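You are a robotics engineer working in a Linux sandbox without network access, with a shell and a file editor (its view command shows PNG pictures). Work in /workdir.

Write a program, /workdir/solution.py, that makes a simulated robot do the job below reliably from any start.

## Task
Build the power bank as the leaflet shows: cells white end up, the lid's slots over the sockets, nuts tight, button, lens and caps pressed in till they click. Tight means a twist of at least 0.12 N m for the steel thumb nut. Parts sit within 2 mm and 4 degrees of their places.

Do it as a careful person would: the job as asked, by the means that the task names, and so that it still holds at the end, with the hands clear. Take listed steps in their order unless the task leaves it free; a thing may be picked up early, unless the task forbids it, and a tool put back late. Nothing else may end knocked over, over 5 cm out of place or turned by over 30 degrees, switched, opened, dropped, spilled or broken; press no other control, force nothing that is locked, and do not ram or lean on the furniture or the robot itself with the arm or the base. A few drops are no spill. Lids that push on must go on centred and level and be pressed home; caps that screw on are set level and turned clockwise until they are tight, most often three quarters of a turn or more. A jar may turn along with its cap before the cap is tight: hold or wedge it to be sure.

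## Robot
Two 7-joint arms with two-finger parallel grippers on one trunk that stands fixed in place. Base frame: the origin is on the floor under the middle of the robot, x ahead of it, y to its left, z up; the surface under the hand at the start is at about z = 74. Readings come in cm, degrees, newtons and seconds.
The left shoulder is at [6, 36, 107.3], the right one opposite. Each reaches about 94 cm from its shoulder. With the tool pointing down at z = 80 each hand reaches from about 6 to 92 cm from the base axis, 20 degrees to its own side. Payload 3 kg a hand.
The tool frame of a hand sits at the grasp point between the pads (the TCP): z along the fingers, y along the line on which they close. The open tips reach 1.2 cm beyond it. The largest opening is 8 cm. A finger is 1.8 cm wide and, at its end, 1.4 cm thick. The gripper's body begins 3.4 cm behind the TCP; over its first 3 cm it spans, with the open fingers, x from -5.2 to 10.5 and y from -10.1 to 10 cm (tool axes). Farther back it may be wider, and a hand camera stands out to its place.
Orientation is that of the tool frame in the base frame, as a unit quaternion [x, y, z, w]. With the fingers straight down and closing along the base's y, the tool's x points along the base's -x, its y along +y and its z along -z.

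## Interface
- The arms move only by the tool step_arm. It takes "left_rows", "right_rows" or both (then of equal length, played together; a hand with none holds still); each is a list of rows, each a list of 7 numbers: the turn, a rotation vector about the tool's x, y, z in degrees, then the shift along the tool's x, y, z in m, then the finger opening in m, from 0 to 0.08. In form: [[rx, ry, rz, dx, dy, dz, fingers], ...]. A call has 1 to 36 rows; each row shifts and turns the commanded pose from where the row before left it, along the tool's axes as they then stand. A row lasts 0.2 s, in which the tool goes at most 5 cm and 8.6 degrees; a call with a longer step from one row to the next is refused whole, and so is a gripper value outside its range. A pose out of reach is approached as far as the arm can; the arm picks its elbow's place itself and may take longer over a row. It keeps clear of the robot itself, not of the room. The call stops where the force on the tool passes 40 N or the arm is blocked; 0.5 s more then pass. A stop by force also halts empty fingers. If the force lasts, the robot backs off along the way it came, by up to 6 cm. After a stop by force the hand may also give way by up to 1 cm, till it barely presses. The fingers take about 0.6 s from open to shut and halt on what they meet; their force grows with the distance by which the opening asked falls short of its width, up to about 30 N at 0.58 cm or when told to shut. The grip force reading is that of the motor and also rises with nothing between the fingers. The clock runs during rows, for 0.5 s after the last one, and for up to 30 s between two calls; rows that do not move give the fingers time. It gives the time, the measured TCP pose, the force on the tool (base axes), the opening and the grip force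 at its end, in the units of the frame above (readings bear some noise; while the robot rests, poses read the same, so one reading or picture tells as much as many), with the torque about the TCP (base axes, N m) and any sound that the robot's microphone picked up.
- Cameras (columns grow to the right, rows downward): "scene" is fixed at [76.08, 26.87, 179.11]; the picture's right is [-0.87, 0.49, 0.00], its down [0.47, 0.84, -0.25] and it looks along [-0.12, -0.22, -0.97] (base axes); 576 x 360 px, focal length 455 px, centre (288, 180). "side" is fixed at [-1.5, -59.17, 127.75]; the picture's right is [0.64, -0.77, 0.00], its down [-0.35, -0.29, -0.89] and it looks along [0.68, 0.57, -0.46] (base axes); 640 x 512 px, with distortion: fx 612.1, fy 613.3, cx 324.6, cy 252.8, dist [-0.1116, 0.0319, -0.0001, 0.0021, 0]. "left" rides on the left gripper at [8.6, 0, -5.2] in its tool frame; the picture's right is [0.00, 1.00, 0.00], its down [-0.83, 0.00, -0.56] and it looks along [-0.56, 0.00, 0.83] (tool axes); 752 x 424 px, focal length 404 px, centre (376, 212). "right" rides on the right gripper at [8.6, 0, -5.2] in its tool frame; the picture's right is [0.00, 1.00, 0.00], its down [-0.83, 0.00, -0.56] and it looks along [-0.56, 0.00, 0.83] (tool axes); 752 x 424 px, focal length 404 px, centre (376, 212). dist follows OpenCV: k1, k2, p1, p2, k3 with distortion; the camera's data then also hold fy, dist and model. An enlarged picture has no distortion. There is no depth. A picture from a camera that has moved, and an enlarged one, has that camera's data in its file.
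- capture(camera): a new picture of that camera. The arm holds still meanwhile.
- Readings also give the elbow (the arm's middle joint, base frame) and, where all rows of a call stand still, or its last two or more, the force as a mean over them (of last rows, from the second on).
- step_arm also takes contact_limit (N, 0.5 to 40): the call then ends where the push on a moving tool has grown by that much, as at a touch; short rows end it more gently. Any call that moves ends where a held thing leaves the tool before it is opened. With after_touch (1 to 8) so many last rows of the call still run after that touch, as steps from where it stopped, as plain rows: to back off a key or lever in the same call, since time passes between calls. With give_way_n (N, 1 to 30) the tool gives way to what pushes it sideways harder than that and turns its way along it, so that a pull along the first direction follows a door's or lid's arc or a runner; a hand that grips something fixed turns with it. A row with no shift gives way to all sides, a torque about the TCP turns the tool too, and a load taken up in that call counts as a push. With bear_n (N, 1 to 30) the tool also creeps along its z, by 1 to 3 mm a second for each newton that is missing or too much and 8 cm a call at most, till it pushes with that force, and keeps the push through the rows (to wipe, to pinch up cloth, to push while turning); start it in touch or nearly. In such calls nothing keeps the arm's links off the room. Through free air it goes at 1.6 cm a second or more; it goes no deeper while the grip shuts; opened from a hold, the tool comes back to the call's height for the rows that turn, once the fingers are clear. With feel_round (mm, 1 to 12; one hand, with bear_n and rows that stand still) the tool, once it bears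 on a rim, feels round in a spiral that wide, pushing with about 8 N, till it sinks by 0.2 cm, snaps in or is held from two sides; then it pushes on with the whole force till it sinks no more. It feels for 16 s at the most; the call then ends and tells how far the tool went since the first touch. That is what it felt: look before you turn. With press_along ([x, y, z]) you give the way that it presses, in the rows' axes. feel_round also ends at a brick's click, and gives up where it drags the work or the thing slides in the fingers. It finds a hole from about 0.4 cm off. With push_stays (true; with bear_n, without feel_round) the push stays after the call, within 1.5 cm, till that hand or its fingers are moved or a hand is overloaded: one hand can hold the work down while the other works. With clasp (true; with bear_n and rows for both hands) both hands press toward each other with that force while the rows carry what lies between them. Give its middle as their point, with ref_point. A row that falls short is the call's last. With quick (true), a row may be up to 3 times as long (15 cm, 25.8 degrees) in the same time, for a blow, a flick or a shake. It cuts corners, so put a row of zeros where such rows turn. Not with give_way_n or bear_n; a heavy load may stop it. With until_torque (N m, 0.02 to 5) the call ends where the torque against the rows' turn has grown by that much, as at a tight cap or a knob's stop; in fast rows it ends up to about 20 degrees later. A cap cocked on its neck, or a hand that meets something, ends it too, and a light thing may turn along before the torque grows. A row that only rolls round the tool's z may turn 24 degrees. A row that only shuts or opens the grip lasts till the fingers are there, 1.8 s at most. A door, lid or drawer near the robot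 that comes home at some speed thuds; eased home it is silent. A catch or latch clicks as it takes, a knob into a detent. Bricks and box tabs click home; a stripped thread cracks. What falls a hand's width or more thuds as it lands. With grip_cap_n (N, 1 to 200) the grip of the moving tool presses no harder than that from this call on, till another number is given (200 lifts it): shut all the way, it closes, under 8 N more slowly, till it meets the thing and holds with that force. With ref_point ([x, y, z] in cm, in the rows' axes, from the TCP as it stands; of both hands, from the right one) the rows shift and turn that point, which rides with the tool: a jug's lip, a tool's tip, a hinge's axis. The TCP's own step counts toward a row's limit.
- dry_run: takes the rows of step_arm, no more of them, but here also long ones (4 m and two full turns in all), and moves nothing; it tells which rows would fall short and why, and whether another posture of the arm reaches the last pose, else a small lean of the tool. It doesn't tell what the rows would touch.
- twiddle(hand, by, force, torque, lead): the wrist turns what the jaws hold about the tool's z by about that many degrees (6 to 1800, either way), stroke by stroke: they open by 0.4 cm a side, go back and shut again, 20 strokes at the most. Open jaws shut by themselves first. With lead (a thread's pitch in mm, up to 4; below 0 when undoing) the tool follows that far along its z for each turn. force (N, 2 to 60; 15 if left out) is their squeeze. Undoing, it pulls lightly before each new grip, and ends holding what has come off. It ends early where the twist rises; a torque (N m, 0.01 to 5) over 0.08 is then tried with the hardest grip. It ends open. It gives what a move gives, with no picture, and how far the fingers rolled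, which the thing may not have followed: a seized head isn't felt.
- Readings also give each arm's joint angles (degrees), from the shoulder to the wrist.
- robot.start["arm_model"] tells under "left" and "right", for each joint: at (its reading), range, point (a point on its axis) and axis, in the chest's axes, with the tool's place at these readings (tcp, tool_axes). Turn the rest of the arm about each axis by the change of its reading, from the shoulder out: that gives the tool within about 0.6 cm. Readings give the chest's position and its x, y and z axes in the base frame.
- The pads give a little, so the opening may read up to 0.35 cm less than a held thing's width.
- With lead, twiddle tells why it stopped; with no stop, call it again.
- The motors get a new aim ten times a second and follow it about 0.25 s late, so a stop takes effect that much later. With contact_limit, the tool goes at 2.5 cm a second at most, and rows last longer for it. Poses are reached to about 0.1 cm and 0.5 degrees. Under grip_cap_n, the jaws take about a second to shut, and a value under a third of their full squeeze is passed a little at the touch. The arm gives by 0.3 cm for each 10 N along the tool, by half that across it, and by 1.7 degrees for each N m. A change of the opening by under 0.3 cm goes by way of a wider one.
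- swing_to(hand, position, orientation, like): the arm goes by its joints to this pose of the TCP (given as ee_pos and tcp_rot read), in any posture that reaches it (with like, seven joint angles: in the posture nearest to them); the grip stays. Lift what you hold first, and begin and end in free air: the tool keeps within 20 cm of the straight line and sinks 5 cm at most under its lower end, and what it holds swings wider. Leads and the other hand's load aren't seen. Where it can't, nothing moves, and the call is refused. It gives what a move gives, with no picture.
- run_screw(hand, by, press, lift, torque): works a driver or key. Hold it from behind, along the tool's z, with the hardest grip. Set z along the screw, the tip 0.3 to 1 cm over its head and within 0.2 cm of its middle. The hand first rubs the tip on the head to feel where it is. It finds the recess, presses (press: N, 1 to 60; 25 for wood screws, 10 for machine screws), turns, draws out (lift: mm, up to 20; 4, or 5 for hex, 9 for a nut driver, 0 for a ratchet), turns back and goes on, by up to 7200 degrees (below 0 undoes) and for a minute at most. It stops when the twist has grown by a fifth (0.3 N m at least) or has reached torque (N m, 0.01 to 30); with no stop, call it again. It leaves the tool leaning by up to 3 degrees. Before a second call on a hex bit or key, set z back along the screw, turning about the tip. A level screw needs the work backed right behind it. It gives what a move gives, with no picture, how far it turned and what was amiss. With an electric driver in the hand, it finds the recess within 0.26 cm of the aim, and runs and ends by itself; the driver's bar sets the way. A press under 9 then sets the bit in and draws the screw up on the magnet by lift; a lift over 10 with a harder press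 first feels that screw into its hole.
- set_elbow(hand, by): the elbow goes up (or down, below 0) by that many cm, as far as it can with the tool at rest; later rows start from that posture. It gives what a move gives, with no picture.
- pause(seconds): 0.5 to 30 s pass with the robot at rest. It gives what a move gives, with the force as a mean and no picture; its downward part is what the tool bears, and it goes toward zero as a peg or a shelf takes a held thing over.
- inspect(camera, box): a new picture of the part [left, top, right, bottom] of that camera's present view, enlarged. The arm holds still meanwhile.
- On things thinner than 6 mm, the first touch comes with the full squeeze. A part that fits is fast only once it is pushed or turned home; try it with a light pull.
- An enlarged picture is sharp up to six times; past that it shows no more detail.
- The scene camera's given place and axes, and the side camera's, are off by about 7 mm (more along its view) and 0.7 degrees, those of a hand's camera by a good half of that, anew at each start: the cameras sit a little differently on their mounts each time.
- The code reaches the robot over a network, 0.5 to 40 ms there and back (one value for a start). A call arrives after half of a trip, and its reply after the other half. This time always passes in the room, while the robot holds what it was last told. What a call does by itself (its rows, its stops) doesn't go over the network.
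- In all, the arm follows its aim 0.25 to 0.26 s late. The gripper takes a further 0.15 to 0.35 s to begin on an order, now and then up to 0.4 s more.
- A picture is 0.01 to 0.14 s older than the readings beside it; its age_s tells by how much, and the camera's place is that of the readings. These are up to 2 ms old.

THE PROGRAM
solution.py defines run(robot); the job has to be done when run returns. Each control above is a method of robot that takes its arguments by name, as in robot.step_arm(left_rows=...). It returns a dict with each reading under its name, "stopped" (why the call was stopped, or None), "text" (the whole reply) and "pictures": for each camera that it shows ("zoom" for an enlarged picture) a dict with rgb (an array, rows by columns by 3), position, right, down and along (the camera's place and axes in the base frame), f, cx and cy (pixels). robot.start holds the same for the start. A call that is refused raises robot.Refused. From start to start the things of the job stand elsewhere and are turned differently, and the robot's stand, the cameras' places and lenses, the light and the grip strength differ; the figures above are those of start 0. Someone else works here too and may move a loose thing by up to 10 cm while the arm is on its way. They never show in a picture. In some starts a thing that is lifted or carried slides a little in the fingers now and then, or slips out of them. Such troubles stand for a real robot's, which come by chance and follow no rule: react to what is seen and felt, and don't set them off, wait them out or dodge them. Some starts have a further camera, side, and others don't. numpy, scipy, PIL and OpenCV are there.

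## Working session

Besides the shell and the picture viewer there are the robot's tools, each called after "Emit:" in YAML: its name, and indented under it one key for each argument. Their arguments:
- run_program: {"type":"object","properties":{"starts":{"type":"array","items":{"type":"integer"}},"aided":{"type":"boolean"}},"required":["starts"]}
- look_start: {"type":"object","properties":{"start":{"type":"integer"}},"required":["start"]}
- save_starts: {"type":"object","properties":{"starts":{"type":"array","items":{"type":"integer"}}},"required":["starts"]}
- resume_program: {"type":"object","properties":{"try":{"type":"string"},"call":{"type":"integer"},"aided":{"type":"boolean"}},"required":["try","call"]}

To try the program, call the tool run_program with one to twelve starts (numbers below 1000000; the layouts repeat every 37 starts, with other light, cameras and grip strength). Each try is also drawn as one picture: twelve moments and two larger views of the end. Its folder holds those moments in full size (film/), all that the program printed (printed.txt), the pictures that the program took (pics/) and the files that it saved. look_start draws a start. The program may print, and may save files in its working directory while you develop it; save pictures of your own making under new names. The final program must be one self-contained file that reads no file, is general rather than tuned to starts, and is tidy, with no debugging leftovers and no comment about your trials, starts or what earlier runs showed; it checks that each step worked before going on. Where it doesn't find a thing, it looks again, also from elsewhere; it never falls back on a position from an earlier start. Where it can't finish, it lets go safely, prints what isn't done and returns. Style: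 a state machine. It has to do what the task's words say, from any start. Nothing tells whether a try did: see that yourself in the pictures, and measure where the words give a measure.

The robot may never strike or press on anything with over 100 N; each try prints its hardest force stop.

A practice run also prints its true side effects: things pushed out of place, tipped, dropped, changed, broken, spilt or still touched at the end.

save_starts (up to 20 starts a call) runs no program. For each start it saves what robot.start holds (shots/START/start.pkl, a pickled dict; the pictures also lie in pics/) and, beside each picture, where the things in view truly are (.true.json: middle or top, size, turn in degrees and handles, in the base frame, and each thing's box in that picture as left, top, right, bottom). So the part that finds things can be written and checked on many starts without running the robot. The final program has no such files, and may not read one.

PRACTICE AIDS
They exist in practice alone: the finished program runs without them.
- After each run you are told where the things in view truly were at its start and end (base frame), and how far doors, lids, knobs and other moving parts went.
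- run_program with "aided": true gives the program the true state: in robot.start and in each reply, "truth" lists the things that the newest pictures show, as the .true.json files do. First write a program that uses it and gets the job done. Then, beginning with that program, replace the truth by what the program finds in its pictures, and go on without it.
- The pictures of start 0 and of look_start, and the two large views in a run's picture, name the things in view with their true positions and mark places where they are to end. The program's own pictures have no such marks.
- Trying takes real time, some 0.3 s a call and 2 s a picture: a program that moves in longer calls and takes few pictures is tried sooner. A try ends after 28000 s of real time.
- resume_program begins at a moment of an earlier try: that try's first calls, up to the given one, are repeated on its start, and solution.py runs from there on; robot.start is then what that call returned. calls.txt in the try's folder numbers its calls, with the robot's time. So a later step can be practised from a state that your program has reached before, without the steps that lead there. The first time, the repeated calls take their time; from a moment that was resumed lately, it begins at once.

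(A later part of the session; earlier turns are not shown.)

```bash
cd /workdir; cat src/k_job.py
```

```text
# ----------------------------------------------------------------------------------------------
# The job, as a state machine: each state is a method that returns the next one
# ----------------------------------------------------------------------------------------------

MAX_SETBACKS, MAX_MOVES = 7, 24         # for one step of the leaflet
TOUCH, GENTLE_GRIP, GRIP = 4.0, 4.0, 25.0   # N
TIGHT, FIRM = 0.14, 0.22                # N m: the twist that a nut must take, and the one tried on top of it
NUDGES = [(0, 0), (0, 0), (0, 0.09), (0, -0.09), (0.09, 0), (-0.09, 0), (0.12, 0.12), (-0.12, -0.12)]


class Job(Workplace):
    def __init__(self, robot):
        super().__init__(robot)
        self.steps = list(STEPS)
        self.pictures = []
        self.move = None            # the one being made
        self.last_hold = None       # the kind's hold that was last taken; it grows dearer if it leads nowhere
        self.tally = Counter()      # of setbacks, moves and tries in the present step
        self.trouble = None
        self.flaws = []
        self.datum = None           # the pose in which the step's place is given: the base's, or as the lid has settled

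    @property
    def step(self):
        return self.steps[0]

    @property
    def place(self):
        return self.datum @ shift(*self.step.place)

    def run(self):
        state = self.survey
        while state:
            try:
                state = state()
            except Rethink:
                state = self.plan if state in (self.pick, self.hand_over, self.put_down, self.drag, self.carry) else state
            except (Setback, self.rig.robot.Refused) as trouble:
                self.trouble = trouble
                self.tally["setbacks"] += 1
                if state in (self.pick, self.hand_over):
                    self.move.hold.cost += 1.5      # so that another hold is tried
                state = self.recover if self.tally["setbacks"] <= MAX_SETBACKS + 3 else self.report

    # Looking

    def survey(self):
        for hand in self.rig.hands if self.bench else []:
            self.park(hand)
        self.pictures = self.photograph_table()
        return self.take_stock if self.bench else self.calibrate

    def calibrate(self):
        views = [wide for _, wide, _ in self.pictures]
        rough = find_furniture(views, views, BASE, range(-180, 0, 10))
        if rough is None:
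            raise Setback("the base is not to be seen")
        bases = [self.calibrate_camera(hand, rough) for hand in self.rig.hands]
        if any(base is None for base in bases) or distance(bases[0][:3, 3], bases[1][:3, 3]) > 0.2:
            raise Setback("the cameras don't agree on the base")
        self.datum = bases[0] @ twist(untwist(inverse(bases[0]) @ bases[1]) / 2)
        self.bench = Bench(self.datum)
        for hand, wide, quarters in self.pictures:
            for view in (wide, *quarters):
                view.set_mount(hand.mount)
        return self.take_stock

    def take_stock(self):
        fallen_in = [Part(step.kind, raised(self.place, 0.7 * step.stand * step.kind.small))
                     for step in self.steps[:1] if self.tally["setbacks"]]
        self.bench.take_stock([wide for _, wide, _ in self.pictures], [v for *_, views in self.pictures for v in views], fallen_in)
        self.pictures = []
        return self.choose

    def choose(self):
        if not self.steps:
            return self.finish
        if self.bench.suspect():
            return self.examine
        if self.looks["survey"] < 3 and any(map(self.bench.missing, KINDS)):
            return self.survey
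        wanted = [part for part in self.bench.loose if part.kind is self.step.kind]
        if not wanted:
            raise Setback(f"no {self.step.kind.name} is to be seen")
        for part in wanted:
            if part.sits_at(self.place) and not part.kind.small:        # it has fallen into its place
                self.bench.loose.remove(part)
                return self.tick_off(part)
            if part.sits_at(self.place, self.step.entry, 12) and part.kind.small and self.tally["returns"] < 2:
                self.bench.loose.remove(part)
                return self.go_back
        return self.plan

    def examine(self):
        """Has a close look at something that may be a part."""
        suspect = best = self.bench.suspect()
        views = []
        for _ in range(2):
            if more := self.close_views(best, suspect):
                views += more
                best = self.bench.identify(views, suspect)
                best.sure = best.score > 0.6 - 0.02 * self.tally["setbacks"] and colour_match(views, best, self.bench.things(but=suspect)) > 0.3
            if not 0.35 < best.score < 0.8:
                break
        self.bench.replace(suspect, best if best.sure else None)
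        return self.choose

    def plan(self):
        self.tally["moves"] += 1
        if self.tally["moves"] > MAX_MOVES:
            self.trouble = Setback(f"the {self.step.kind.name} doesn't get to its place")
            return self.give_up
        route = next_route(self.rig, self.bench, self.steps, self.datum, self.held)
        if not route:
            self.trouble = Setback(f"there is no way to get the {self.step.kind.name} to its place")
            if self.held:
                return self.let_go
            raise self.trouble
        self.move = route[0]
        return getattr(self, self.move.name)

    # Getting hold of a part

    def hover(self):
        """Goes over the move's part and has a last look at it. Returns the tool pose to go down to."""
        move = self.move
        hand, part = move.hand, move.part
        self.park(self.rig.other(hand))
        self.travel(hand, hover_over(move.tool), move.tool, opening=max(move.opening, 3.0))
        views, screens = [hand.zoom(part.skin, 0.8)], self.bench.things(but=part)
        seen = fit_part(views, part.kind, part.pose, 0.25, screens)
        for guess in sweep(views, part.kind.shape, [part.pose], 1.0, 0.08, 2) if seen.score < 0.65 else []:
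            shifted = fit_part(views, part.kind, guess, 0.15, screens)
            seen = shifted if shifted.score > seen.score + 0.15 else seen
        if part.kind is not CHARGER:        # it shows only its edge from here
            seen = right_way_round(views, seen, screens)
        if seen.score < 0.42:
            self.bench.loose.remove(part)
            raise Setback(f"the {part.kind.name} is not where it was seen")
        if turn_between(seen.pose, part.pose) > 60 or distance(seen.middle, part.middle) > 0.35:
            part.pose = seen.pose
            raise Rethink(f"the {part.kind.name} lies otherwise than it was thought to")
        if part.kind.symmetry == ROUND and abs(part.pose[2, 2]) > 0.99:
            seen.pose = placed(part.pose, seen.pose[:3, 3])
        tool, part.pose = seen.pose @ inverse(part.pose) @ move.tool, seen.pose
        hand.opening = move.opening
        hand.settle(hover_over(tool), within=0.12)
        return tool

    def pick(self):
        hand, part, slide = self.move.hand, self.move.part, self.move.slide
        tool = self.hover()
        self.bench.loose.remove(part)
        thin = part.kind in (CHARGER, SOCKET_BOARD) and part.middle[2] < self.bench.levels(part.foot, 0)[0] + 0.7
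        way_in = [shift(*-slide) @ pose for pose in (hover_over(tool), tool)] if slide.any() else [raised(tool, 0.5)]
        touched = (hand.move(*way_in, pace=0.5, rest=0, contact_limit=TOUCH)
                   or hand.settle(raised(tool, -0.3 * thin), pace=0.2 - 0.1 * thin, within=0.07, contact_limit=TOUCH - 2 * thin))
        try:
            if touched and (hand.pose[2, 3] > tool[2, 3] + 0.25 or distance(hand.pose[:2, 3], tool[:2, 3]) > 0.6):
                raise Setback(f"the {hand.name} hand met something on its way down to the {part.kind.name}")
            self.take(hand, part, self.move.result.hold)
        except Setback:
            hand.move(shift(*-slide) @ hand.aim, pace=0.5, rest=0)
            raise
        gripped, load = hand.aim, hand.load
        stopped = hand.move(raised(gripped, 1.2), pace=0.4, rest=0)
        if hand.load > max(load, 0) + TOUCH and not stopped:
            hand.move(gripped, pace=0.3, contact_limit=3 * TOUCH)
            self.release(self.move.opening)
            stopped = "it is fast to something"
        if stopped := stopped or hand.move(hover_over(tool), pace=2, rest=0):
            raise Setback(f"the {part.kind.name} didn't come along: {stopped}")
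        return self.plan

    def take(self, hand, part, hold):
        """Shuts the fingers on a part and takes note of the hold."""
        opening = hand.opening
        for _ in range(2 * part.kind.small):
            hand.grip(GRIP if self.held else GENTLE_GRIP)       # a hard pinch on an edge would flick a loose part away
            if hold.rough or hand.width < hold.width + 0.25:
                break
            hand.move(opening=opening, rest=3)                  # the fingers have caught the head along with the neck
            hand.move(shift(*-0.12 * part.pose[:3, 2]) @ hand.aim, rest=2)
        hand.grip(GRIP)
        if not min(hold.width - 0.35, 0.2 if hold.rough else math.inf) < hand.width < 1.05 * hold.width + 0.2:
            hand.move(opening=min(opening, hand.width + 0.8), rest=3)
            raise Setback(f"the {hand.name} hand didn't get hold of the {part.kind.name}")
        grip = inverse(part.pose) @ hand.pose
        meant = min((t @ hold.grip for t in part.kind.turns), key=lambda meant: turn_between(meant, grip))
        off = untwist(inverse(meant) @ grip)
        width = round(hand.width + 0.1, 1) if hold.rough else hold.width
        self.held = Held(hand, part.kind, replace(hold, grip=meant @ twist(off * [1, 0, 1, 0, 1, 0]), width=width))
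        self.rig.drops, self.tally["measures"], self.last_hold = 0, 0, self.move.hold

    def measure(self):
        """Shows the held part to the other hand's camera."""
        hand, helper = self.held.hand, self.rig.other(self.held.hand)
        self.tally["measures"] += 1
        self.park(helper)
        self.travel(hand, pointing(MEETING_POINT + 4 * EZ, tipped(-90 * hand.side, 45), 20 * hand.side))
        self.travel(helper, helper.seeing(self.held.part.middle, 21, tipped(90 * hand.side, 42), 90 * hand.side), opening=MAX_OPENING)
        measured = self.measure_hold(helper)
        self.park(helper)
        self.trouble = Setback(f"the {self.held.kind.name} is not to be made out in the fingers")
        return self.plan if measured else self.let_go

    def hand_over(self):
        move = self.move
        giver, taker, width = self.held.hand, move.hand, self.held.hold.width
        self.park(taker)
        self.travel(giver, move.part.pose @ self.held.hold.grip)
        self.travel(taker, move.tool @ shift(0, 0, -11), move.tool, opening=max(move.opening, 3.0))
        taker.move(move.tool @ shift(0, 0, -4), pace=2, rest=2)
        try:
            self.measure_hold(taker)
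            part = self.held.part
            tool = part.pose @ inverse(move.part.pose) @ move.tool
            if distance(tool[:3, 3], move.tool[:3, 3]) < 1.5 and turn_between(tool, move.tool) < 8:
                taker.opening = move.opening
                taker.settle(tool @ shift(0, 0, -2.5), pace=1, within=0.15)
                touched = taker.settle(tool, pace=0.25, contact_limit=TOUCH - 1)
                if touched and apply(inverse(tool), taker.pose[:3, 3])[2] < -0.25:
                    raise Setback(f"the hands met before the {part.kind.name} was between the fingers")
                self.take(taker, part, move.result.hold)
                giver.move(opening=width + 1.2, rest=3)
        finally:
            free = self.rig.other(self.held.hand)
            free.move(free.aim @ shift(0, 0, -1.5), pace=0.5, rest=0)
            free.move(free.aim @ shift(0, 0, -9), rest=0)
        self.park(free)
        return self.plan

    def put_down(self):
        move, held = self.move, self.held
        hand = move.hand
        self.park(self.rig.other(hand))
        self.travel(hand, raised(move.tool, 3), move.tool)
        if not self.still_held():
            raise Setback(f"the {held.kind.name} has left the {hand.name} hand")
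        if self.tally["measures"] < 2 and not held.hold.rough and self.has_slid():
            return self.measure
        doubt = 1.8 if held.hold.rough else 0.6
        if not hand.move(raised(move.tool, doubt), pace=0.5, rest=0, contact_limit=TOUCH):
            hand.move(raised(move.tool, move.rise - 0.25), pace=0.1, contact_limit=TOUCH - 1.5)
        early = hand.pose[2, 3] > move.tool[2, 3] + doubt
        if self.rig.drops or (early and not self.bench.strangers):      # twice over, it is the part that hangs lower
            self.bench.strangers.append((Shape().block(0, 0, 0, 8, 8, 8), shift(*move.part.middle[:2], TABLE)))
            raise Setback(f"the {held.kind.name} didn't get down to the table")
        move.part.sure &= not early
        move.part.pose = shift(*(hand.pose - move.tool)[:2, 3]) @ move.part.pose
        self.bench.loose.append(move.part)
        self.release(move.opening)
        return self.choose

    def release(self, opening, rise=4.0):
        hand, self.held = self.held.hand, None
        hand.move(opening=opening, rest=3)
        hand.move(raised(hand.aim, 1.0), pace=0.5, rest=0)
        hand.move(raised(hand.aim, rise - 1.0), pace=1.5, rest=2)

    def drag(self):
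        move = self.move
        hand, part = move.hand, move.part
        tool = self.hover()
        self.bench.loose.remove(part)
        if not hand.move(raised(tool, 1.5), pace=0.5, rest=0, contact_limit=TOUCH):
            hand.move(raised(tool, -0.8), pace=0.15, contact_limit=TOUCH - 1)
        if hand.pose[2, 3] > tool[2, 3] + 0.6:
            raise Setback(f"the {hand.name} hand met something on its way down to the {part.kind.name}")
        hand.bear(6, shift(*move.slide) @ hand.aim, pace=0.4)
        hand.move(raised(hand.aim, 5), pace=1.5)
        leeway = (0.25 if part.kind.small else 0.15) * np.linalg.norm(move.slide)
        self.bench.loose.append(Part(part.kind, shift(*0.85 * move.slide) @ part.pose, 1.0, leeway=leeway))
        return self.choose

    # Putting a part in its place

    def carry(self):
        """Takes the held part over its place."""
        move = self.move
        clear = max(table_relief(self.bench.things()).intrusion(move.part.skin, 0.5), self.step.entry, move.rise) + 1.2
        self.park(self.rig.other(move.hand))
        self.travel(move.hand, raised(move.tool, clear), raised(move.tool, move.rise))
        if self.tally["measures"] < 2 and self.has_slid():
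            return self.measure
        return self.enter

    def enter(self):
        """Lowers the part into its place, and draws back a little to try anew where it meets a rim."""
        step, held, move = self.step, self.held, self.move
        hand, foot, start = held.hand, apply(inverse(held.hold.grip), (0, 0, 0)), held.hand.aim
        tool = shift(*self.datum[:3, :2] @ NUDGES[self.tally["entries"] % len(NUDGES)]) @ move.tool
        near, low = max(step.entry, move.rise) + 0.15, max(move.rise + 0.12, step.stand)

        def height():
            return hand.pose[2, 3] - tool[2, 3]

        self.rig.clicks = 0
        if height() > near + 2:
            hand.settle(placed(tool, (*tool[:2, 3], start[2, 3])), foot, within=0.08)
        for _ in range(3):
            if hand.settle(raised(tool, near), foot, pace=0.5, contact_limit=TOUCH) and height() > near + 0.3:
                break
            touched = hand.move(raised(tool, move.rise or -0.25), pace=0.15 if near - move.rise < 3 else 0.3, contact_limit=TOUCH)
            if held.kind in PLUGS and low < height() < step.entry + 0.1 and self.still_held():
                hand.bear(9, rest=3, feel_round=2)
            if not self.still_held():
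                raise Setback(f"the {held.kind.name} has left the {hand.name} hand")
            if not touched or height() < low:
                if held.kind is NUT:
                    return self.tighten
                self.release(move.opening)
                return self.press if held.kind in PLUGS else self.check
            near = height() + 0.25
            hand.move(raised(hand.aim, 0.25), pace=0.25, rest=0)
        self.tally["entries"] += 1
        hand.move(placed(hand.aim, (*hand.aim[:2, 3], start[2, 3])), pace=0.5, rest=0)
        if self.tally["entries"] % len(NUDGES) == 0:
            self.trouble = Setback(f"the {held.kind.name} doesn't go into its place")
            return self.let_go
        return self.measure if self.tally["entries"] % 3 == 1 else self.plan

    def go_back(self):
        """Takes an empty hand to a nut or a plug that stands in its place, but is not fast."""
        self.tally["returns"] += 1
        planner = Planner(self.rig, self.bench.things(), self.step.kind, self.step, self.place)
        move = self.move = planner.plainest_seat
        if move is None:
            raise Setback(f"no hand gets to the {self.step.kind.name}'s place")
        self.park(self.rig.other(move.hand))
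        self.travel(move.hand, raised(move.tool, 4.5), move.tool, opening=move.opening)
        self.rig.clicks = 0
        if self.step.kind in PLUGS:
            return self.press
        move.hand.settle(raised(move.tool, 0.5), pace=0.25, contact_limit=TOUCH)
        return self.tighten

    def in_place(self, views, target):
        """The part as the views show it about its place, free in height; None if it is not there."""
        screens = self.bench.fixed()
        pose = fit_pose(views, target.kind.shape, target.pose, [0.06, 0.06, 0.25, 1.5, 1.5, 1.5], 0.25, screens,
                        about=placed(self.datum, target.pose[:3, 3]))
        seen = Part(target.kind, pose, support(views, target.kind.shape, pose, screens, 0.04))
        if seen.score <= 0.35:
            return None
        return right_way_round(views, seen, screens) if seen.kind.symmetry == 360 else seen

    def tighten(self):
        """Runs the nut down its stud till it is tight."""
        hand, target = self.move.hand, self.move.part
        self.held, nut = None, raised(target.pose, 0.4)
        for bout in range(7):
            if hand.twiddle(1500 if bout else 700, TIGHT):
                self.tally["fast"] = hand.twiddle(60, FIRM) or hand.twiddle(60, TIGHT)
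            if self.tally["fast"] or not (seen := self.in_place([hand.zoom(target.skin, 1.0)], Part(NUT, nut))):
                break
            nut = placed(nut, (*nut[:2, 3], seen.pose[2, 3]))
            hand.settle(pointing(nut[:3, 3] + (0.4 + FINGER_TIP) * EZ, -EZ, tool_yaw(hand.aim)), pace=0.2, contact_limit=TOUCH)
        hand.move(raised(hand.aim, 4), pace=1, rest=2)
        return self.check

    def press(self):
        """Presses a plug home with the shut fingertips."""
        hand, target = self.move.hand, self.move.part
        top = (*target.pose[:2, 3], target.skin[:, 2].max() + FINGER_TIP)
        tool = min((pointing(top, -EZ, yaw_of(self.datum) + yaw) for yaw in (0, 180)), key=lambda tool: abs(hand.roll(tool)))
        tool = leaned_out(hand, tool, 14) if hand.stretch(tool) > MAX_STRETCH - 1 else tool
        if not (self.rig.clicks or hand.reaches(tool) or self.tally["returns"]):
            return self.go_back
        if not self.rig.clicks and self.in_place([hand.zoom(target.skin, 0.8)], target):
            hand.move(raised(tool, 3.5), rest=0)
            hand.grip(20)
            hand.settle(raised(tool, 0.9), pace=1, within=0.1)
            for force in (5, 14, 22, 30):
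                if not self.rig.clicks and (force == 5 or hand.pose[2, 3] < tool[2, 3] + 0.5):
                    hand.move(raised(tool, -0.04 * force - 0.3), pace=0.08, contact_limit=force)
            self.tally["fast"] = hand.pose[2, 3] < tool[2, 3] + 0.12
            hand.move(raised(tool, 4), pace=1.5, rest=2, opening=4.0)
        self.tally["fast"] |= self.rig.clicks > 0
        return self.check

    def check(self):
        """Looks whether the part just put in is in its place. If not, it counts as loose again."""
        hand, target = self.move.hand, self.move.part
        seen = self.in_place([hand.zoom(target.skin, 0.8)], target)
        if not (seen and seen.sits_at(target.pose)):
            seen = self.in_place(self.close_views(target), target)
        if seen and (seen.sits_at(target.pose) or (target.kind in PLUGS and self.rig.clicks)):
            if target.kind is NUT and not self.tally["fast"]:
                self.flaws.append("a nut is down, but the fingers slip on it before it is shown to be tight")
            if target.kind not in PLUGS or self.tally["fast"]:
                return self.tick_off(seen)
        self.tally["setbacks"] += 1
        self.trouble = Setback(f"the {target.kind.name} doesn't sit as it should")
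        self.bench.loose.append(Part(target.kind, (seen or target).pose, 1.0, leeway=0.5))
        return self.choose if self.tally["setbacks"] <= MAX_SETBACKS else self.give_up

    def tick_off(self, part):
        """Counts the step as done with this part, and returns the next state."""
        self.bench.built.append(part if part.kind is LID else Part(part.kind, self.place))
        self.steps.pop(0)
        self.tally.clear()
        for hand in self.rig.hands:
            hand.barred.clear()
        return self.find_lid if self.steps and self.step.kind is BUTTON else self.choose

    def find_lid(self):
        """Measures where the nuts have fixed the lid, whose holes the plugs go by."""
        lid = next(part for part in self.bench.built if part.kind is LID)
        screens = [part.body for part in self.bench.built if part.kind is NUT]
        for _ in range(3):
            views = self.close_views(lid)
            pose = fit_pose(views, LID.shape, lid.pose, [0.1, 0.1, 0.1, 0.1, 0.1, 1], 0.15, screens)
            if support(views, LID.shape, pose, screens) > 0.5:
                lid.pose, self.datum = pose, pose @ shift(0, 0, -LID_SEAT)
                break
        return self.choose

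    # Setbacks, and the end

    def recover(self):
        if self.held and not self.still_held():
            self.held = None
        for hand in self.rig.hands:
            if hand.aim[2, 3] < CLEAR_HEIGHT + 2:
                hand.move(at_least(hand.aim, CLEAR_HEIGHT + 2), pace=2)
        if self.tally["setbacks"] > MAX_SETBACKS:
            return self.give_up
        return self.plan if self.held else self.survey

    def let_go(self):
        """Sets the held part down as it hangs, on a bare patch of the table."""
        hand, kind = self.held.hand, self.held.kind
        self.last_hold.cost += 2
        spot, _ = Planner(self.rig, self.bench.things(), kind).free_site
        self.park(self.rig.other(hand))
        upright = pointing((*spot, TABLE + 4 + kind.size), -EZ, hand.heading(spot) - 45 * hand.side)
        self.travel(hand, upright)
        if not hand.move(placed(upright, (*spot, TABLE + FINGER_TIP + 0.8)), pace=0.3, rest=0, contact_limit=TOUCH - 1):
            hand.move(placed(upright, (*spot, TABLE + FINGER_TIP - 0.1)), pace=0.1, contact_limit=TOUCH - 1)
        self.release(min(hand.width + 1.4, MAX_OPENING), 10)
        raise self.trouble

    def give_up(self):
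        self.tally["setbacks"] = max(self.tally["setbacks"], MAX_SETBACKS)
        return self.let_go if self.held else self.finish

    def finish(self):
        for hand in self.rig.hands:
            self.park(hand)
        return self.report

    def report(self):
        if self.steps:
            left = Counter(step.kind.name for step in self.steps)
            print(f"Stopped because {self.trouble}. Not put in: {', '.join(f'{n} x {name}' for name, n in left.items())}.")
        for flaw in self.flaws:
            print(f"Not sure to be done: {flaw}.")
        if not self.steps and not self.flaws:
            print("The power bank is built.")


def run(robot):
    Job(robot).run()
```

```bash
cd /workdir; mkdir -p backup/c0155 && cp src/*.py backup/c0155/; cat src/g_finding.py
```

```text
# ----------------------------------------------------------------------------------------------
# Finding things in pictures
# ----------------------------------------------------------------------------------------------

BASE, TRAY, RACK, LEAFLET = base_shape(), tray_shape(), rack_shape(), leaflet_shape()
LEAST_MERIT = 0.2
STANDING = [1, 1, 0.02, 0.05, 0.05, 5]       # the spread of a pose that is free only on its level


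def showing(views, shape, pose, screens=(), most=6):
    """The views that show most of a shape."""
    points = apply(pose, shape.points[::3])
    shares = [view.shows(points, screens=screens).mean() for view in views]
    return [views[k] for k in np.argsort(shares)[::-1][:most] if shares[k] > max(0.05, 0.3 * max(shares))]


def find_furniture(wide_views, views, shape, yaws, screens=(), last_seen=None):
    """The pose of a large thing that stands on the table, or None."""
    def fitted(guess):
        near = showing(views, shape, guess)
        pose = fit_pose(near, shape, guess, STANDING, 0.6, screens) if near else guess
        return (support(near, shape, pose, screens, 0.1) if near else 0.0), pose

    found = [(0.35, None)] + ([] if last_seen is None else [fitted(last_seen)])
    if found[-1][0] < 0.55:
        found += map(fitted, sweep(wide_views, shape, [flat(68, -5, TABLE, yaw) for yaw in yaws], (35, 52), 0.5, 5))
    return max(found, key=lambda pair: pair[0])[1]


def top_of(things, points):
    """The height of the highest of the things over each point, or the table's."""
    tops = np.full(len(points), TABLE)
    for shape, pose in things:
        for normals, offsets in shape.solids:
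            normals = normals @ pose[:3, :3].T
            room = offsets + normals @ pose[:3, 3] - points[:, :2] @ normals[:, :2].T
            heights = room / np.where(np.abs(normals[:, 2]) < 1e-6, 1e-6, normals[:, 2])
            up = normals[:, 2] > -1e-6
            top = heights[:, up].min(1)
            tops = np.where(top >= heights[:, ~up].max(1), np.maximum(tops, top), tops)
    return tops


def colour_match(views, part, screens=()):
    """How far the pictures have the part's colour at its place, and not all round it."""
    kind, points = part.kind, part.skin[::1 + len(part.kind.shape.skin) // 150]
    inside, around = [np.zeros(1)], [np.zeros(1)]
    for view in views:
        if (shown := view.shows(points, screens=screens)).any():
            middle, pixels = view.project(part.middle), view.project(points)
            inside.append(kind.likeness(view.colours(middle + 0.8 * (pixels[shown] - middle))[0]))
            rim = cv2.convexHull(np.float32(pixels))[:, 0] - middle
            rim *= 1 + 0.7 * view.scale(part.middle) / np.linalg.norm(rim, axis=1, keepdims=True)
            around.append(kind.likeness(view.colours(middle + rim)[0]))
    spill = np.concatenate(around).mean() * (kind.likeness(TABLE_LAB) < 0.1)
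    inside = np.sort(np.concatenate(inside))
    return max(float(inside[len(inside) // 2:].mean() - 1.5 * spill), 0.0)


def fit_part(views, kind, guess, reach_cm, screens, lean=0.0):
    """Fits a part that is free on its level, and may lean by about so many degrees."""
    pose = fit_pose(views, kind.shape, guess, [0.5, 0.5, 0.02 + 0.04 * lean, 0.1 + lean, 0.1 + lean, 10], reach_cm,
                    screens, about=shift(*apply(guess, kind.middle)))
    hits = edge_hits(views, kind.shape, pose, screens, 0.04)
    unscreened = sum(len(view.visible_edges(kind.shape, pose)[0]) for view in views)
    return Part(kind, pose, hits.sum() / max(len(hits), 0.65 * unscreened, 20), float((hits - 0.45).sum()))


def right_way_round(views, part, screens):
    """The part, turned over or round if its details show that it lies otherwise than its outline suggests."""
    def evidence(pose):
        pose = fit_pose(views, part.kind.shape, pose, [0.05, 0.05, 0.05, 0.5, 0.5, 0.5], 0.1, screens)
        return (edge_hits(views, part.kind.shape, pose, screens, 0.05) - 0.45).sum(), pose

    best = (evidence(part.pose)[0] + 4, part.pose)
    part.pose = max([best, *(evidence(part.pose @ mistake) for mistake in part.kind.mistakes)], key=lambda pair: pair[0])[1]
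    return part


def fit_resting(views, kind, point, radius, levels, screens, step, lean=0):
    """The way in which a part of this kind rests on one of the levels near a point, as far as the views bear it out."""
    turn_step = float(np.clip(math.degrees(4 * step / kind.size), 7.5, 20))
    guesses = (sweep(views, kind.shape, [kind.resting(rest, *point[:2], level, yaw) for level in levels
                                         for yaw in kind.yaws(rest, turn_step)], radius, step, 2) for rest in kind.rests)
    return max((fit_part(views, kind, guess, (1.3 + 0.15 * lean) * step, screens, lean) for guess in itertools.chain(*guesses)),
               key=lambda part: part.evidence)


def fit_anyhow(views, kind, point, radius, screens):
    """The same for a part that may be at any height and turned any way."""
    step, centre = 0.11 if kind.small else 0.27, shift(*kind.middle)
    paints = [cv2.morphologyEx(np.float32(kind.likeness(view.colours())), cv2.MORPH_CLOSE,
                               np.ones((1 + 2 * round(step * view.scale(point)),) * 2)) for view in views]
    poses = [shift(*point) @ attitude @ inverse(centre) for attitude in kind.attitudes]
    jolts = [centre @ twist(sign * six) @ inverse(centre) for six in np.diag([1.5 * step] * 3 + [14] * 3) for sign in (1, -1)]
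    best, guesses = Part(kind, poses[0], evidence=-math.inf), rummage(views, paints, kind.shape, poses, radius, step, 20)
    for _ in range(5):
        fit = max((fit_part(views, kind, guess, 1.5 * step, screens, 10) for guess in guesses), key=lambda part: part.evidence)
        if fit.evidence < best.evidence + 2:
            break
        best, guesses = fit, [fit.pose @ change for change in kind.mistakes + jolts]
    return best


def strange_edges(view, things):
    """How clearly each pixel has an edge that is none of these things'."""
    edges = cv2.magnitude(*cv2.split(view.edge_field(1))[:2])
    covers = [thing for thing in things if thing[0] is LID.shape]
    for shape, pose in things:
        points = apply(pose, shape.edges(apply(inverse(pose), view.eye))[0])
        points = points[view.shows(points + 0.8 * EZ, -9, covers)]
        for pixel in np.round(view.project(points)).astype(int).tolist():
            cv2.circle(edges, pixel, round(max(0.62 * shape.spacing, 0.15) * view.scale(pose[:3, 3])), 0, -1)
    return edges


def seeds(view, taken, kind, ground, relief):
    """Points where a picture has something unexplained of this kind's colour, as (worth, point)."""
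    scale = view.f / (view.eye[2] - TABLE)
    likeness = kind.likeness(view.colours()) * ~taken[::2, ::2]
    if kind.small:
        likeness = likeness * cv2.GaussianBlur(cv2.pyrDown(strange_edges(view, ground) * ~taken), (0, 0), 0.12 * scale)
    likeness = cv2.GaussianBlur(np.float32(likeness), (0, 0), min(0.3 * kind.size, 0.6) * scale / 2)
    rows, columns = np.nonzero((likeness == cv2.dilate(likeness, np.ones((7, 7)))) & (likeness > 0.02))
    for pixel, worth in zip(2.0 * np.c_[columns, rows], likeness[rows, columns]):
        ray = view.on_level(pixel, TABLE + kind.middle[2] + np.arange(-0.01, 10, 0.1)[:, None])
        point = ray[relief.intrusion(ray[:, None], 0) + kind.middle[2] > 0][-1]
        if within_reach(point):
            yield worth, point


def within_reach(point):
    return math.hypot(point[0] - 6, abs(point[1]) - 36) < 92 and abs(point[1]) < 68 and point[0] > 34


def crowded(part, others, margin):
    """Whether a part's middle lies in one of the others, or within the margin of it."""
    return any(other.kind.shape.holds_any(apply(inverse(other.pose), part.middle[None]), margin) for other in others)


def lookalikes(kind):
    return (NUT, LENS) if kind in (NUT, LENS) else (kind,)


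class Bench:
    """What stands and lies on the table."""

    def __init__(self, base):
        self.base = base
        self.furniture = {}         # the pose of each large thing's shape
        self.built = []
        self.loose = []
        self.doubtful = []          # likenesses of parts that were passed over for better ones
        self.strangers = []         # what the hands have met since the last survey, as (shape, pose)

    def ground(self):
        """What parts may lie on."""
        return [(shape, pose) for shape, pose in self.furniture.items() if shape is not LEAFLET]

    def fixed(self):
        return [(BASE, self.base), *self.furniture.items(), *(part.body for part in self.built)]

    def things(self, but=None):
        return self.fixed() + self.strangers + [part.body for part in self.loose if part is not but]

    def missing(self, kind):
        return kind.count - sum(part.kind is kind for part in self.built + self.loose)

    def in_doubt(self, kind):
        return kind.count - sum(part.kind is kind for part in self.built + self.loose if part.sure or part in self.built)

    def levels(self, foot, radius):
        """The heights of what a part with its foot near this point is likeliest to lie on."""
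        around = foot + radius * np.array([[0, 0, 0], *(turn(EZ, angle)[:3, 0] for angle in range(0, 360, 30))])
        tops = np.unique(top_of([thing for thing in self.fixed() if thing[0] is not LEAFLET], around).round(2))
        return sorted(tops, key=lambda top: abs(top - foot[2]))[:2]

    def sunk(self, part):
        """Whether a part would reach into the table or the fixture."""
        low = part.skin[part.skin[:, 2] < TABLE + 1]
        return part.foot[2] < TABLE - 0.2 or BASE.holds_any(apply(inverse(self.base), low), -0.2)

    def homes(self):
        """The places that tray and rack hold ready, as (kind, pose)."""
        tray, rack = self.furniture.get(TRAY), self.furniture.get(RACK)
        homes = [] if rack is None else [(CELL, rack @ shift(x, y, 0.4)) for x, y in RACK_HOLES]
        if tray is not None:
            homes += [(CHARGER, tray @ shift(-7.5, 8.5, 0.4) @ turn(EX, lean)) for lean in (-3.3, 3.3)]
            homes += [(SOCKET_BOARD, tray @ shift(-7.5, 0, 2.16)), (LID, tray @ shift(6.5, 7, 2.16))]
        return homes

    def plug_homes(self):
        """The same for the plugs, which are too small to be told from their holes in a survey."""
        tray = self.furniture.get(TRAY)
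        return [] if tray is None else [(kind, tray @ shift(x, -8.5, 0.79)) for kind, x in zip([*PLUGS, CAP], TRAY_HOLES)]

    def adopt(self, candidates):
        """Takes the best candidates that are still wanted and not in the place of another thing."""
        for part in sorted(candidates, key=lambda part: (not part.sure, -part.score)):
            if part.score <= LEAST_MERIT or part.middle[2] < top_of(self.ground(), part.middle[None])[0] or crowded(part, self.built, 0):
                continue
            if self.missing(part.kind) > 0 and not crowded(part, self.loose, 0 if part.sure else 0.5):
                part.sure |= part.kind in (CELL, SLEEVE) and part.pose[2, 2] > 0.995 and part.score > 0.45
                self.loose.append(part)
            else:
                part.sure = False
                self.doubtful.append(part)

    def suspect(self):
        """The thing to have a close look at next, if there is one."""
        known, unsure = ([part for part in self.loose if part.sure == sure] for sure in (True, False))
        spare = [part for part in self.doubtful if any(map(self.missing, lookalikes(part.kind))) and not crowded(part, known, 0.5)]
        return max(unsure or spare, key=lambda part: part.score, default=None)

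    def replace(self, suspect, part):
        """Takes note of what a close look has shown in a suspect's place: a part, or None."""
        def others(parts):
            return [other for other in parts if other.kind not in lookalikes(suspect.kind)
                    or distance(other.middle, suspect.middle) > 0.8]

        parts, self.loose, self.doubtful = others(self.loose), [], others(self.doubtful)
        self.adopt(parts + ([part] if part else []))
        self.doubtful = [other for other in self.doubtful if other is not part]

    def rated(self, views, part):
        part.score *= math.sqrt(colour_match(views, part, self.things()))
        return part

    def confirmed(self, views, part):
        """The part as these views show it near the pose it is thought to have."""
        near = showing(views, part.kind.shape, part.pose, self.fixed(), 4)
        if not near:
            return Part(part.kind, part.pose)
        seen = fit_part(near, part.kind, part.pose, 0.25, self.fixed())
        seen = seen if part.kind is CHARGER else self.rated(near, seen)
        if part.sure and distance(seen.middle, part.middle) < 0.15:
            seen.pose, seen.sure = part.pose, True
        seen.sure |= part.kind in (SOCKET_BOARD, LID) and seen.score > 0.45
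        return seen

    def take_stock(self, wide_views, views, likely=()):
        """Finds all that is on the table in the pictures of a survey. Some parts may be given as likely."""
        furniture, known = self.furniture, [part for part in self.loose if part.sure]
        self.furniture, self.loose, self.doubtful, self.strangers = {}, [], [], []
        for shape, yaws in ((LEAFLET, np.arange(-125, -54, 2.5)), (TRAY, np.arange(-135, -44, 2.5)),
                            (RACK, np.arange(-180, 0, 6))):
            if (pose := find_furniture(wide_views, views, shape, yaws, self.fixed(), furniture.get(shape))) is not None:
                self.furniture[shape] = pose
        for view in wide_views + views:
            view.balance(self.fixed())
        for expected in (likely, known, [Part(kind, pose) for kind, pose in self.homes()]):
            seen = [self.confirmed(views, part) for part in expected if self.missing(part.kind)]
            self.adopt(part for part in seen if part.score > 1.75 * LEAST_MERIT)
        self.doubtful += [replace(part, sure=False) for part in known] + [Part(*home, 0.25) for home in self.plug_homes()]
        for group in ([SLEEVE, SOCKET_BOARD, CHARGER, LID], [CELL, BAR], [NUT, BUTTON, LENS, CAP]):
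            self.adopt(self.candidates(views, wide_views if SLEEVE in group else views, list(filter(self.in_doubt, group))))

    def candidates(self, views, seed_views, kinds):
        """Fits parts of these kinds wherever the seed views have their colour. The best spots also count as doubtful."""
        ground = [thing for thing in self.fixed() if thing[0] is not LEAFLET]
        relief, peaks = table_relief(ground), {kind: [] for kind in kinds}
        others = [thing for thing in self.fixed() if thing[0] is LEAFLET]
        others += [part.body for part in self.loose + [part for part in self.built if part.kind.small]]
        for view in seed_views if kinds else []:
            taken, lid = view.cover(others, 0.15) | ~view.open, view.cover(part.body for part in self.built if part.kind is LID)
            for kind in kinds:
                alike = [part.body for part in self.built if kind.likeness(np.float32(part.kind.colour)) > 0.05]
                confusing = view.cover(alike + [(BASE, self.base)] * (kind is CAP), 0.15) & ~lid
                peaks[kind] += seeds(view, taken | confusing, kind, ground, relief)
        for kind in kinds:
            tried, radius = [], 0.45 * kind.size + 0.2
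            for worth, point in sorted(peaks[kind], key=lambda peak: -peak[0]):
                if len(tried) < self.in_doubt(kind) + 5 + 5 * kind.small and all(distance(point[:2], other) > min(0.6 * kind.size, 3) for other in tried):
                    tried.append(point[:2])
                    foot = point - kind.middle[2] * EZ
                    upright, levels = kind.resting(UPRIGHT, *foot), self.levels(foot, radius)
                    self.doubtful += [Part(kind, upright, 0.1 * worth, leeway=0.5 + 0.15 * kind.size)] * (len(tried) <= 3)
                    if near := showing(views, kind.shape, upright, self.fixed(), 4):
                        yield self.rated(near, fit_resting(near, kind, point, radius, levels, self.things(),
                                                           0.1 if kind.small else 0.25, 4 * (len(levels) > 1 and kind is BAR)))

    def identify(self, views, suspect):
        """The part that close views show best in about a suspect's place."""
        def best_of(parts):
            return max((Part(part.kind, part.pose) if self.sunk(part) else part for part in parts), key=lambda part: part.score)

        size, screens, kinds = suspect.kind.size, self.things(but=suspect), lookalikes(suspect.kind)
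        levels = self.levels(suspect.foot, 0.45 * size + 0.2)
        best = best_of(fit_resting(views, kind, suspect.middle, 0.7 + 0.1 * size + suspect.leeway, levels, screens,
                                   0.05 if kind.small else 0.15) for kind in kinds)
        for fits in ([lambda: fit_part(views, suspect.kind, suspect.pose, 0.25, screens, 6)],
                     [partial(fit_anyhow, views, kind, suspect.middle, 1.9 + 0.15 * size, screens) for kind in kinds]):
            if best.score < 0.85:
                askew = best_of(fit() for fit in fits)
                best = askew if askew.evidence >= best.evidence and askew.score > best.score + 0.08 else best
        return right_way_round(views, best, screens)
```

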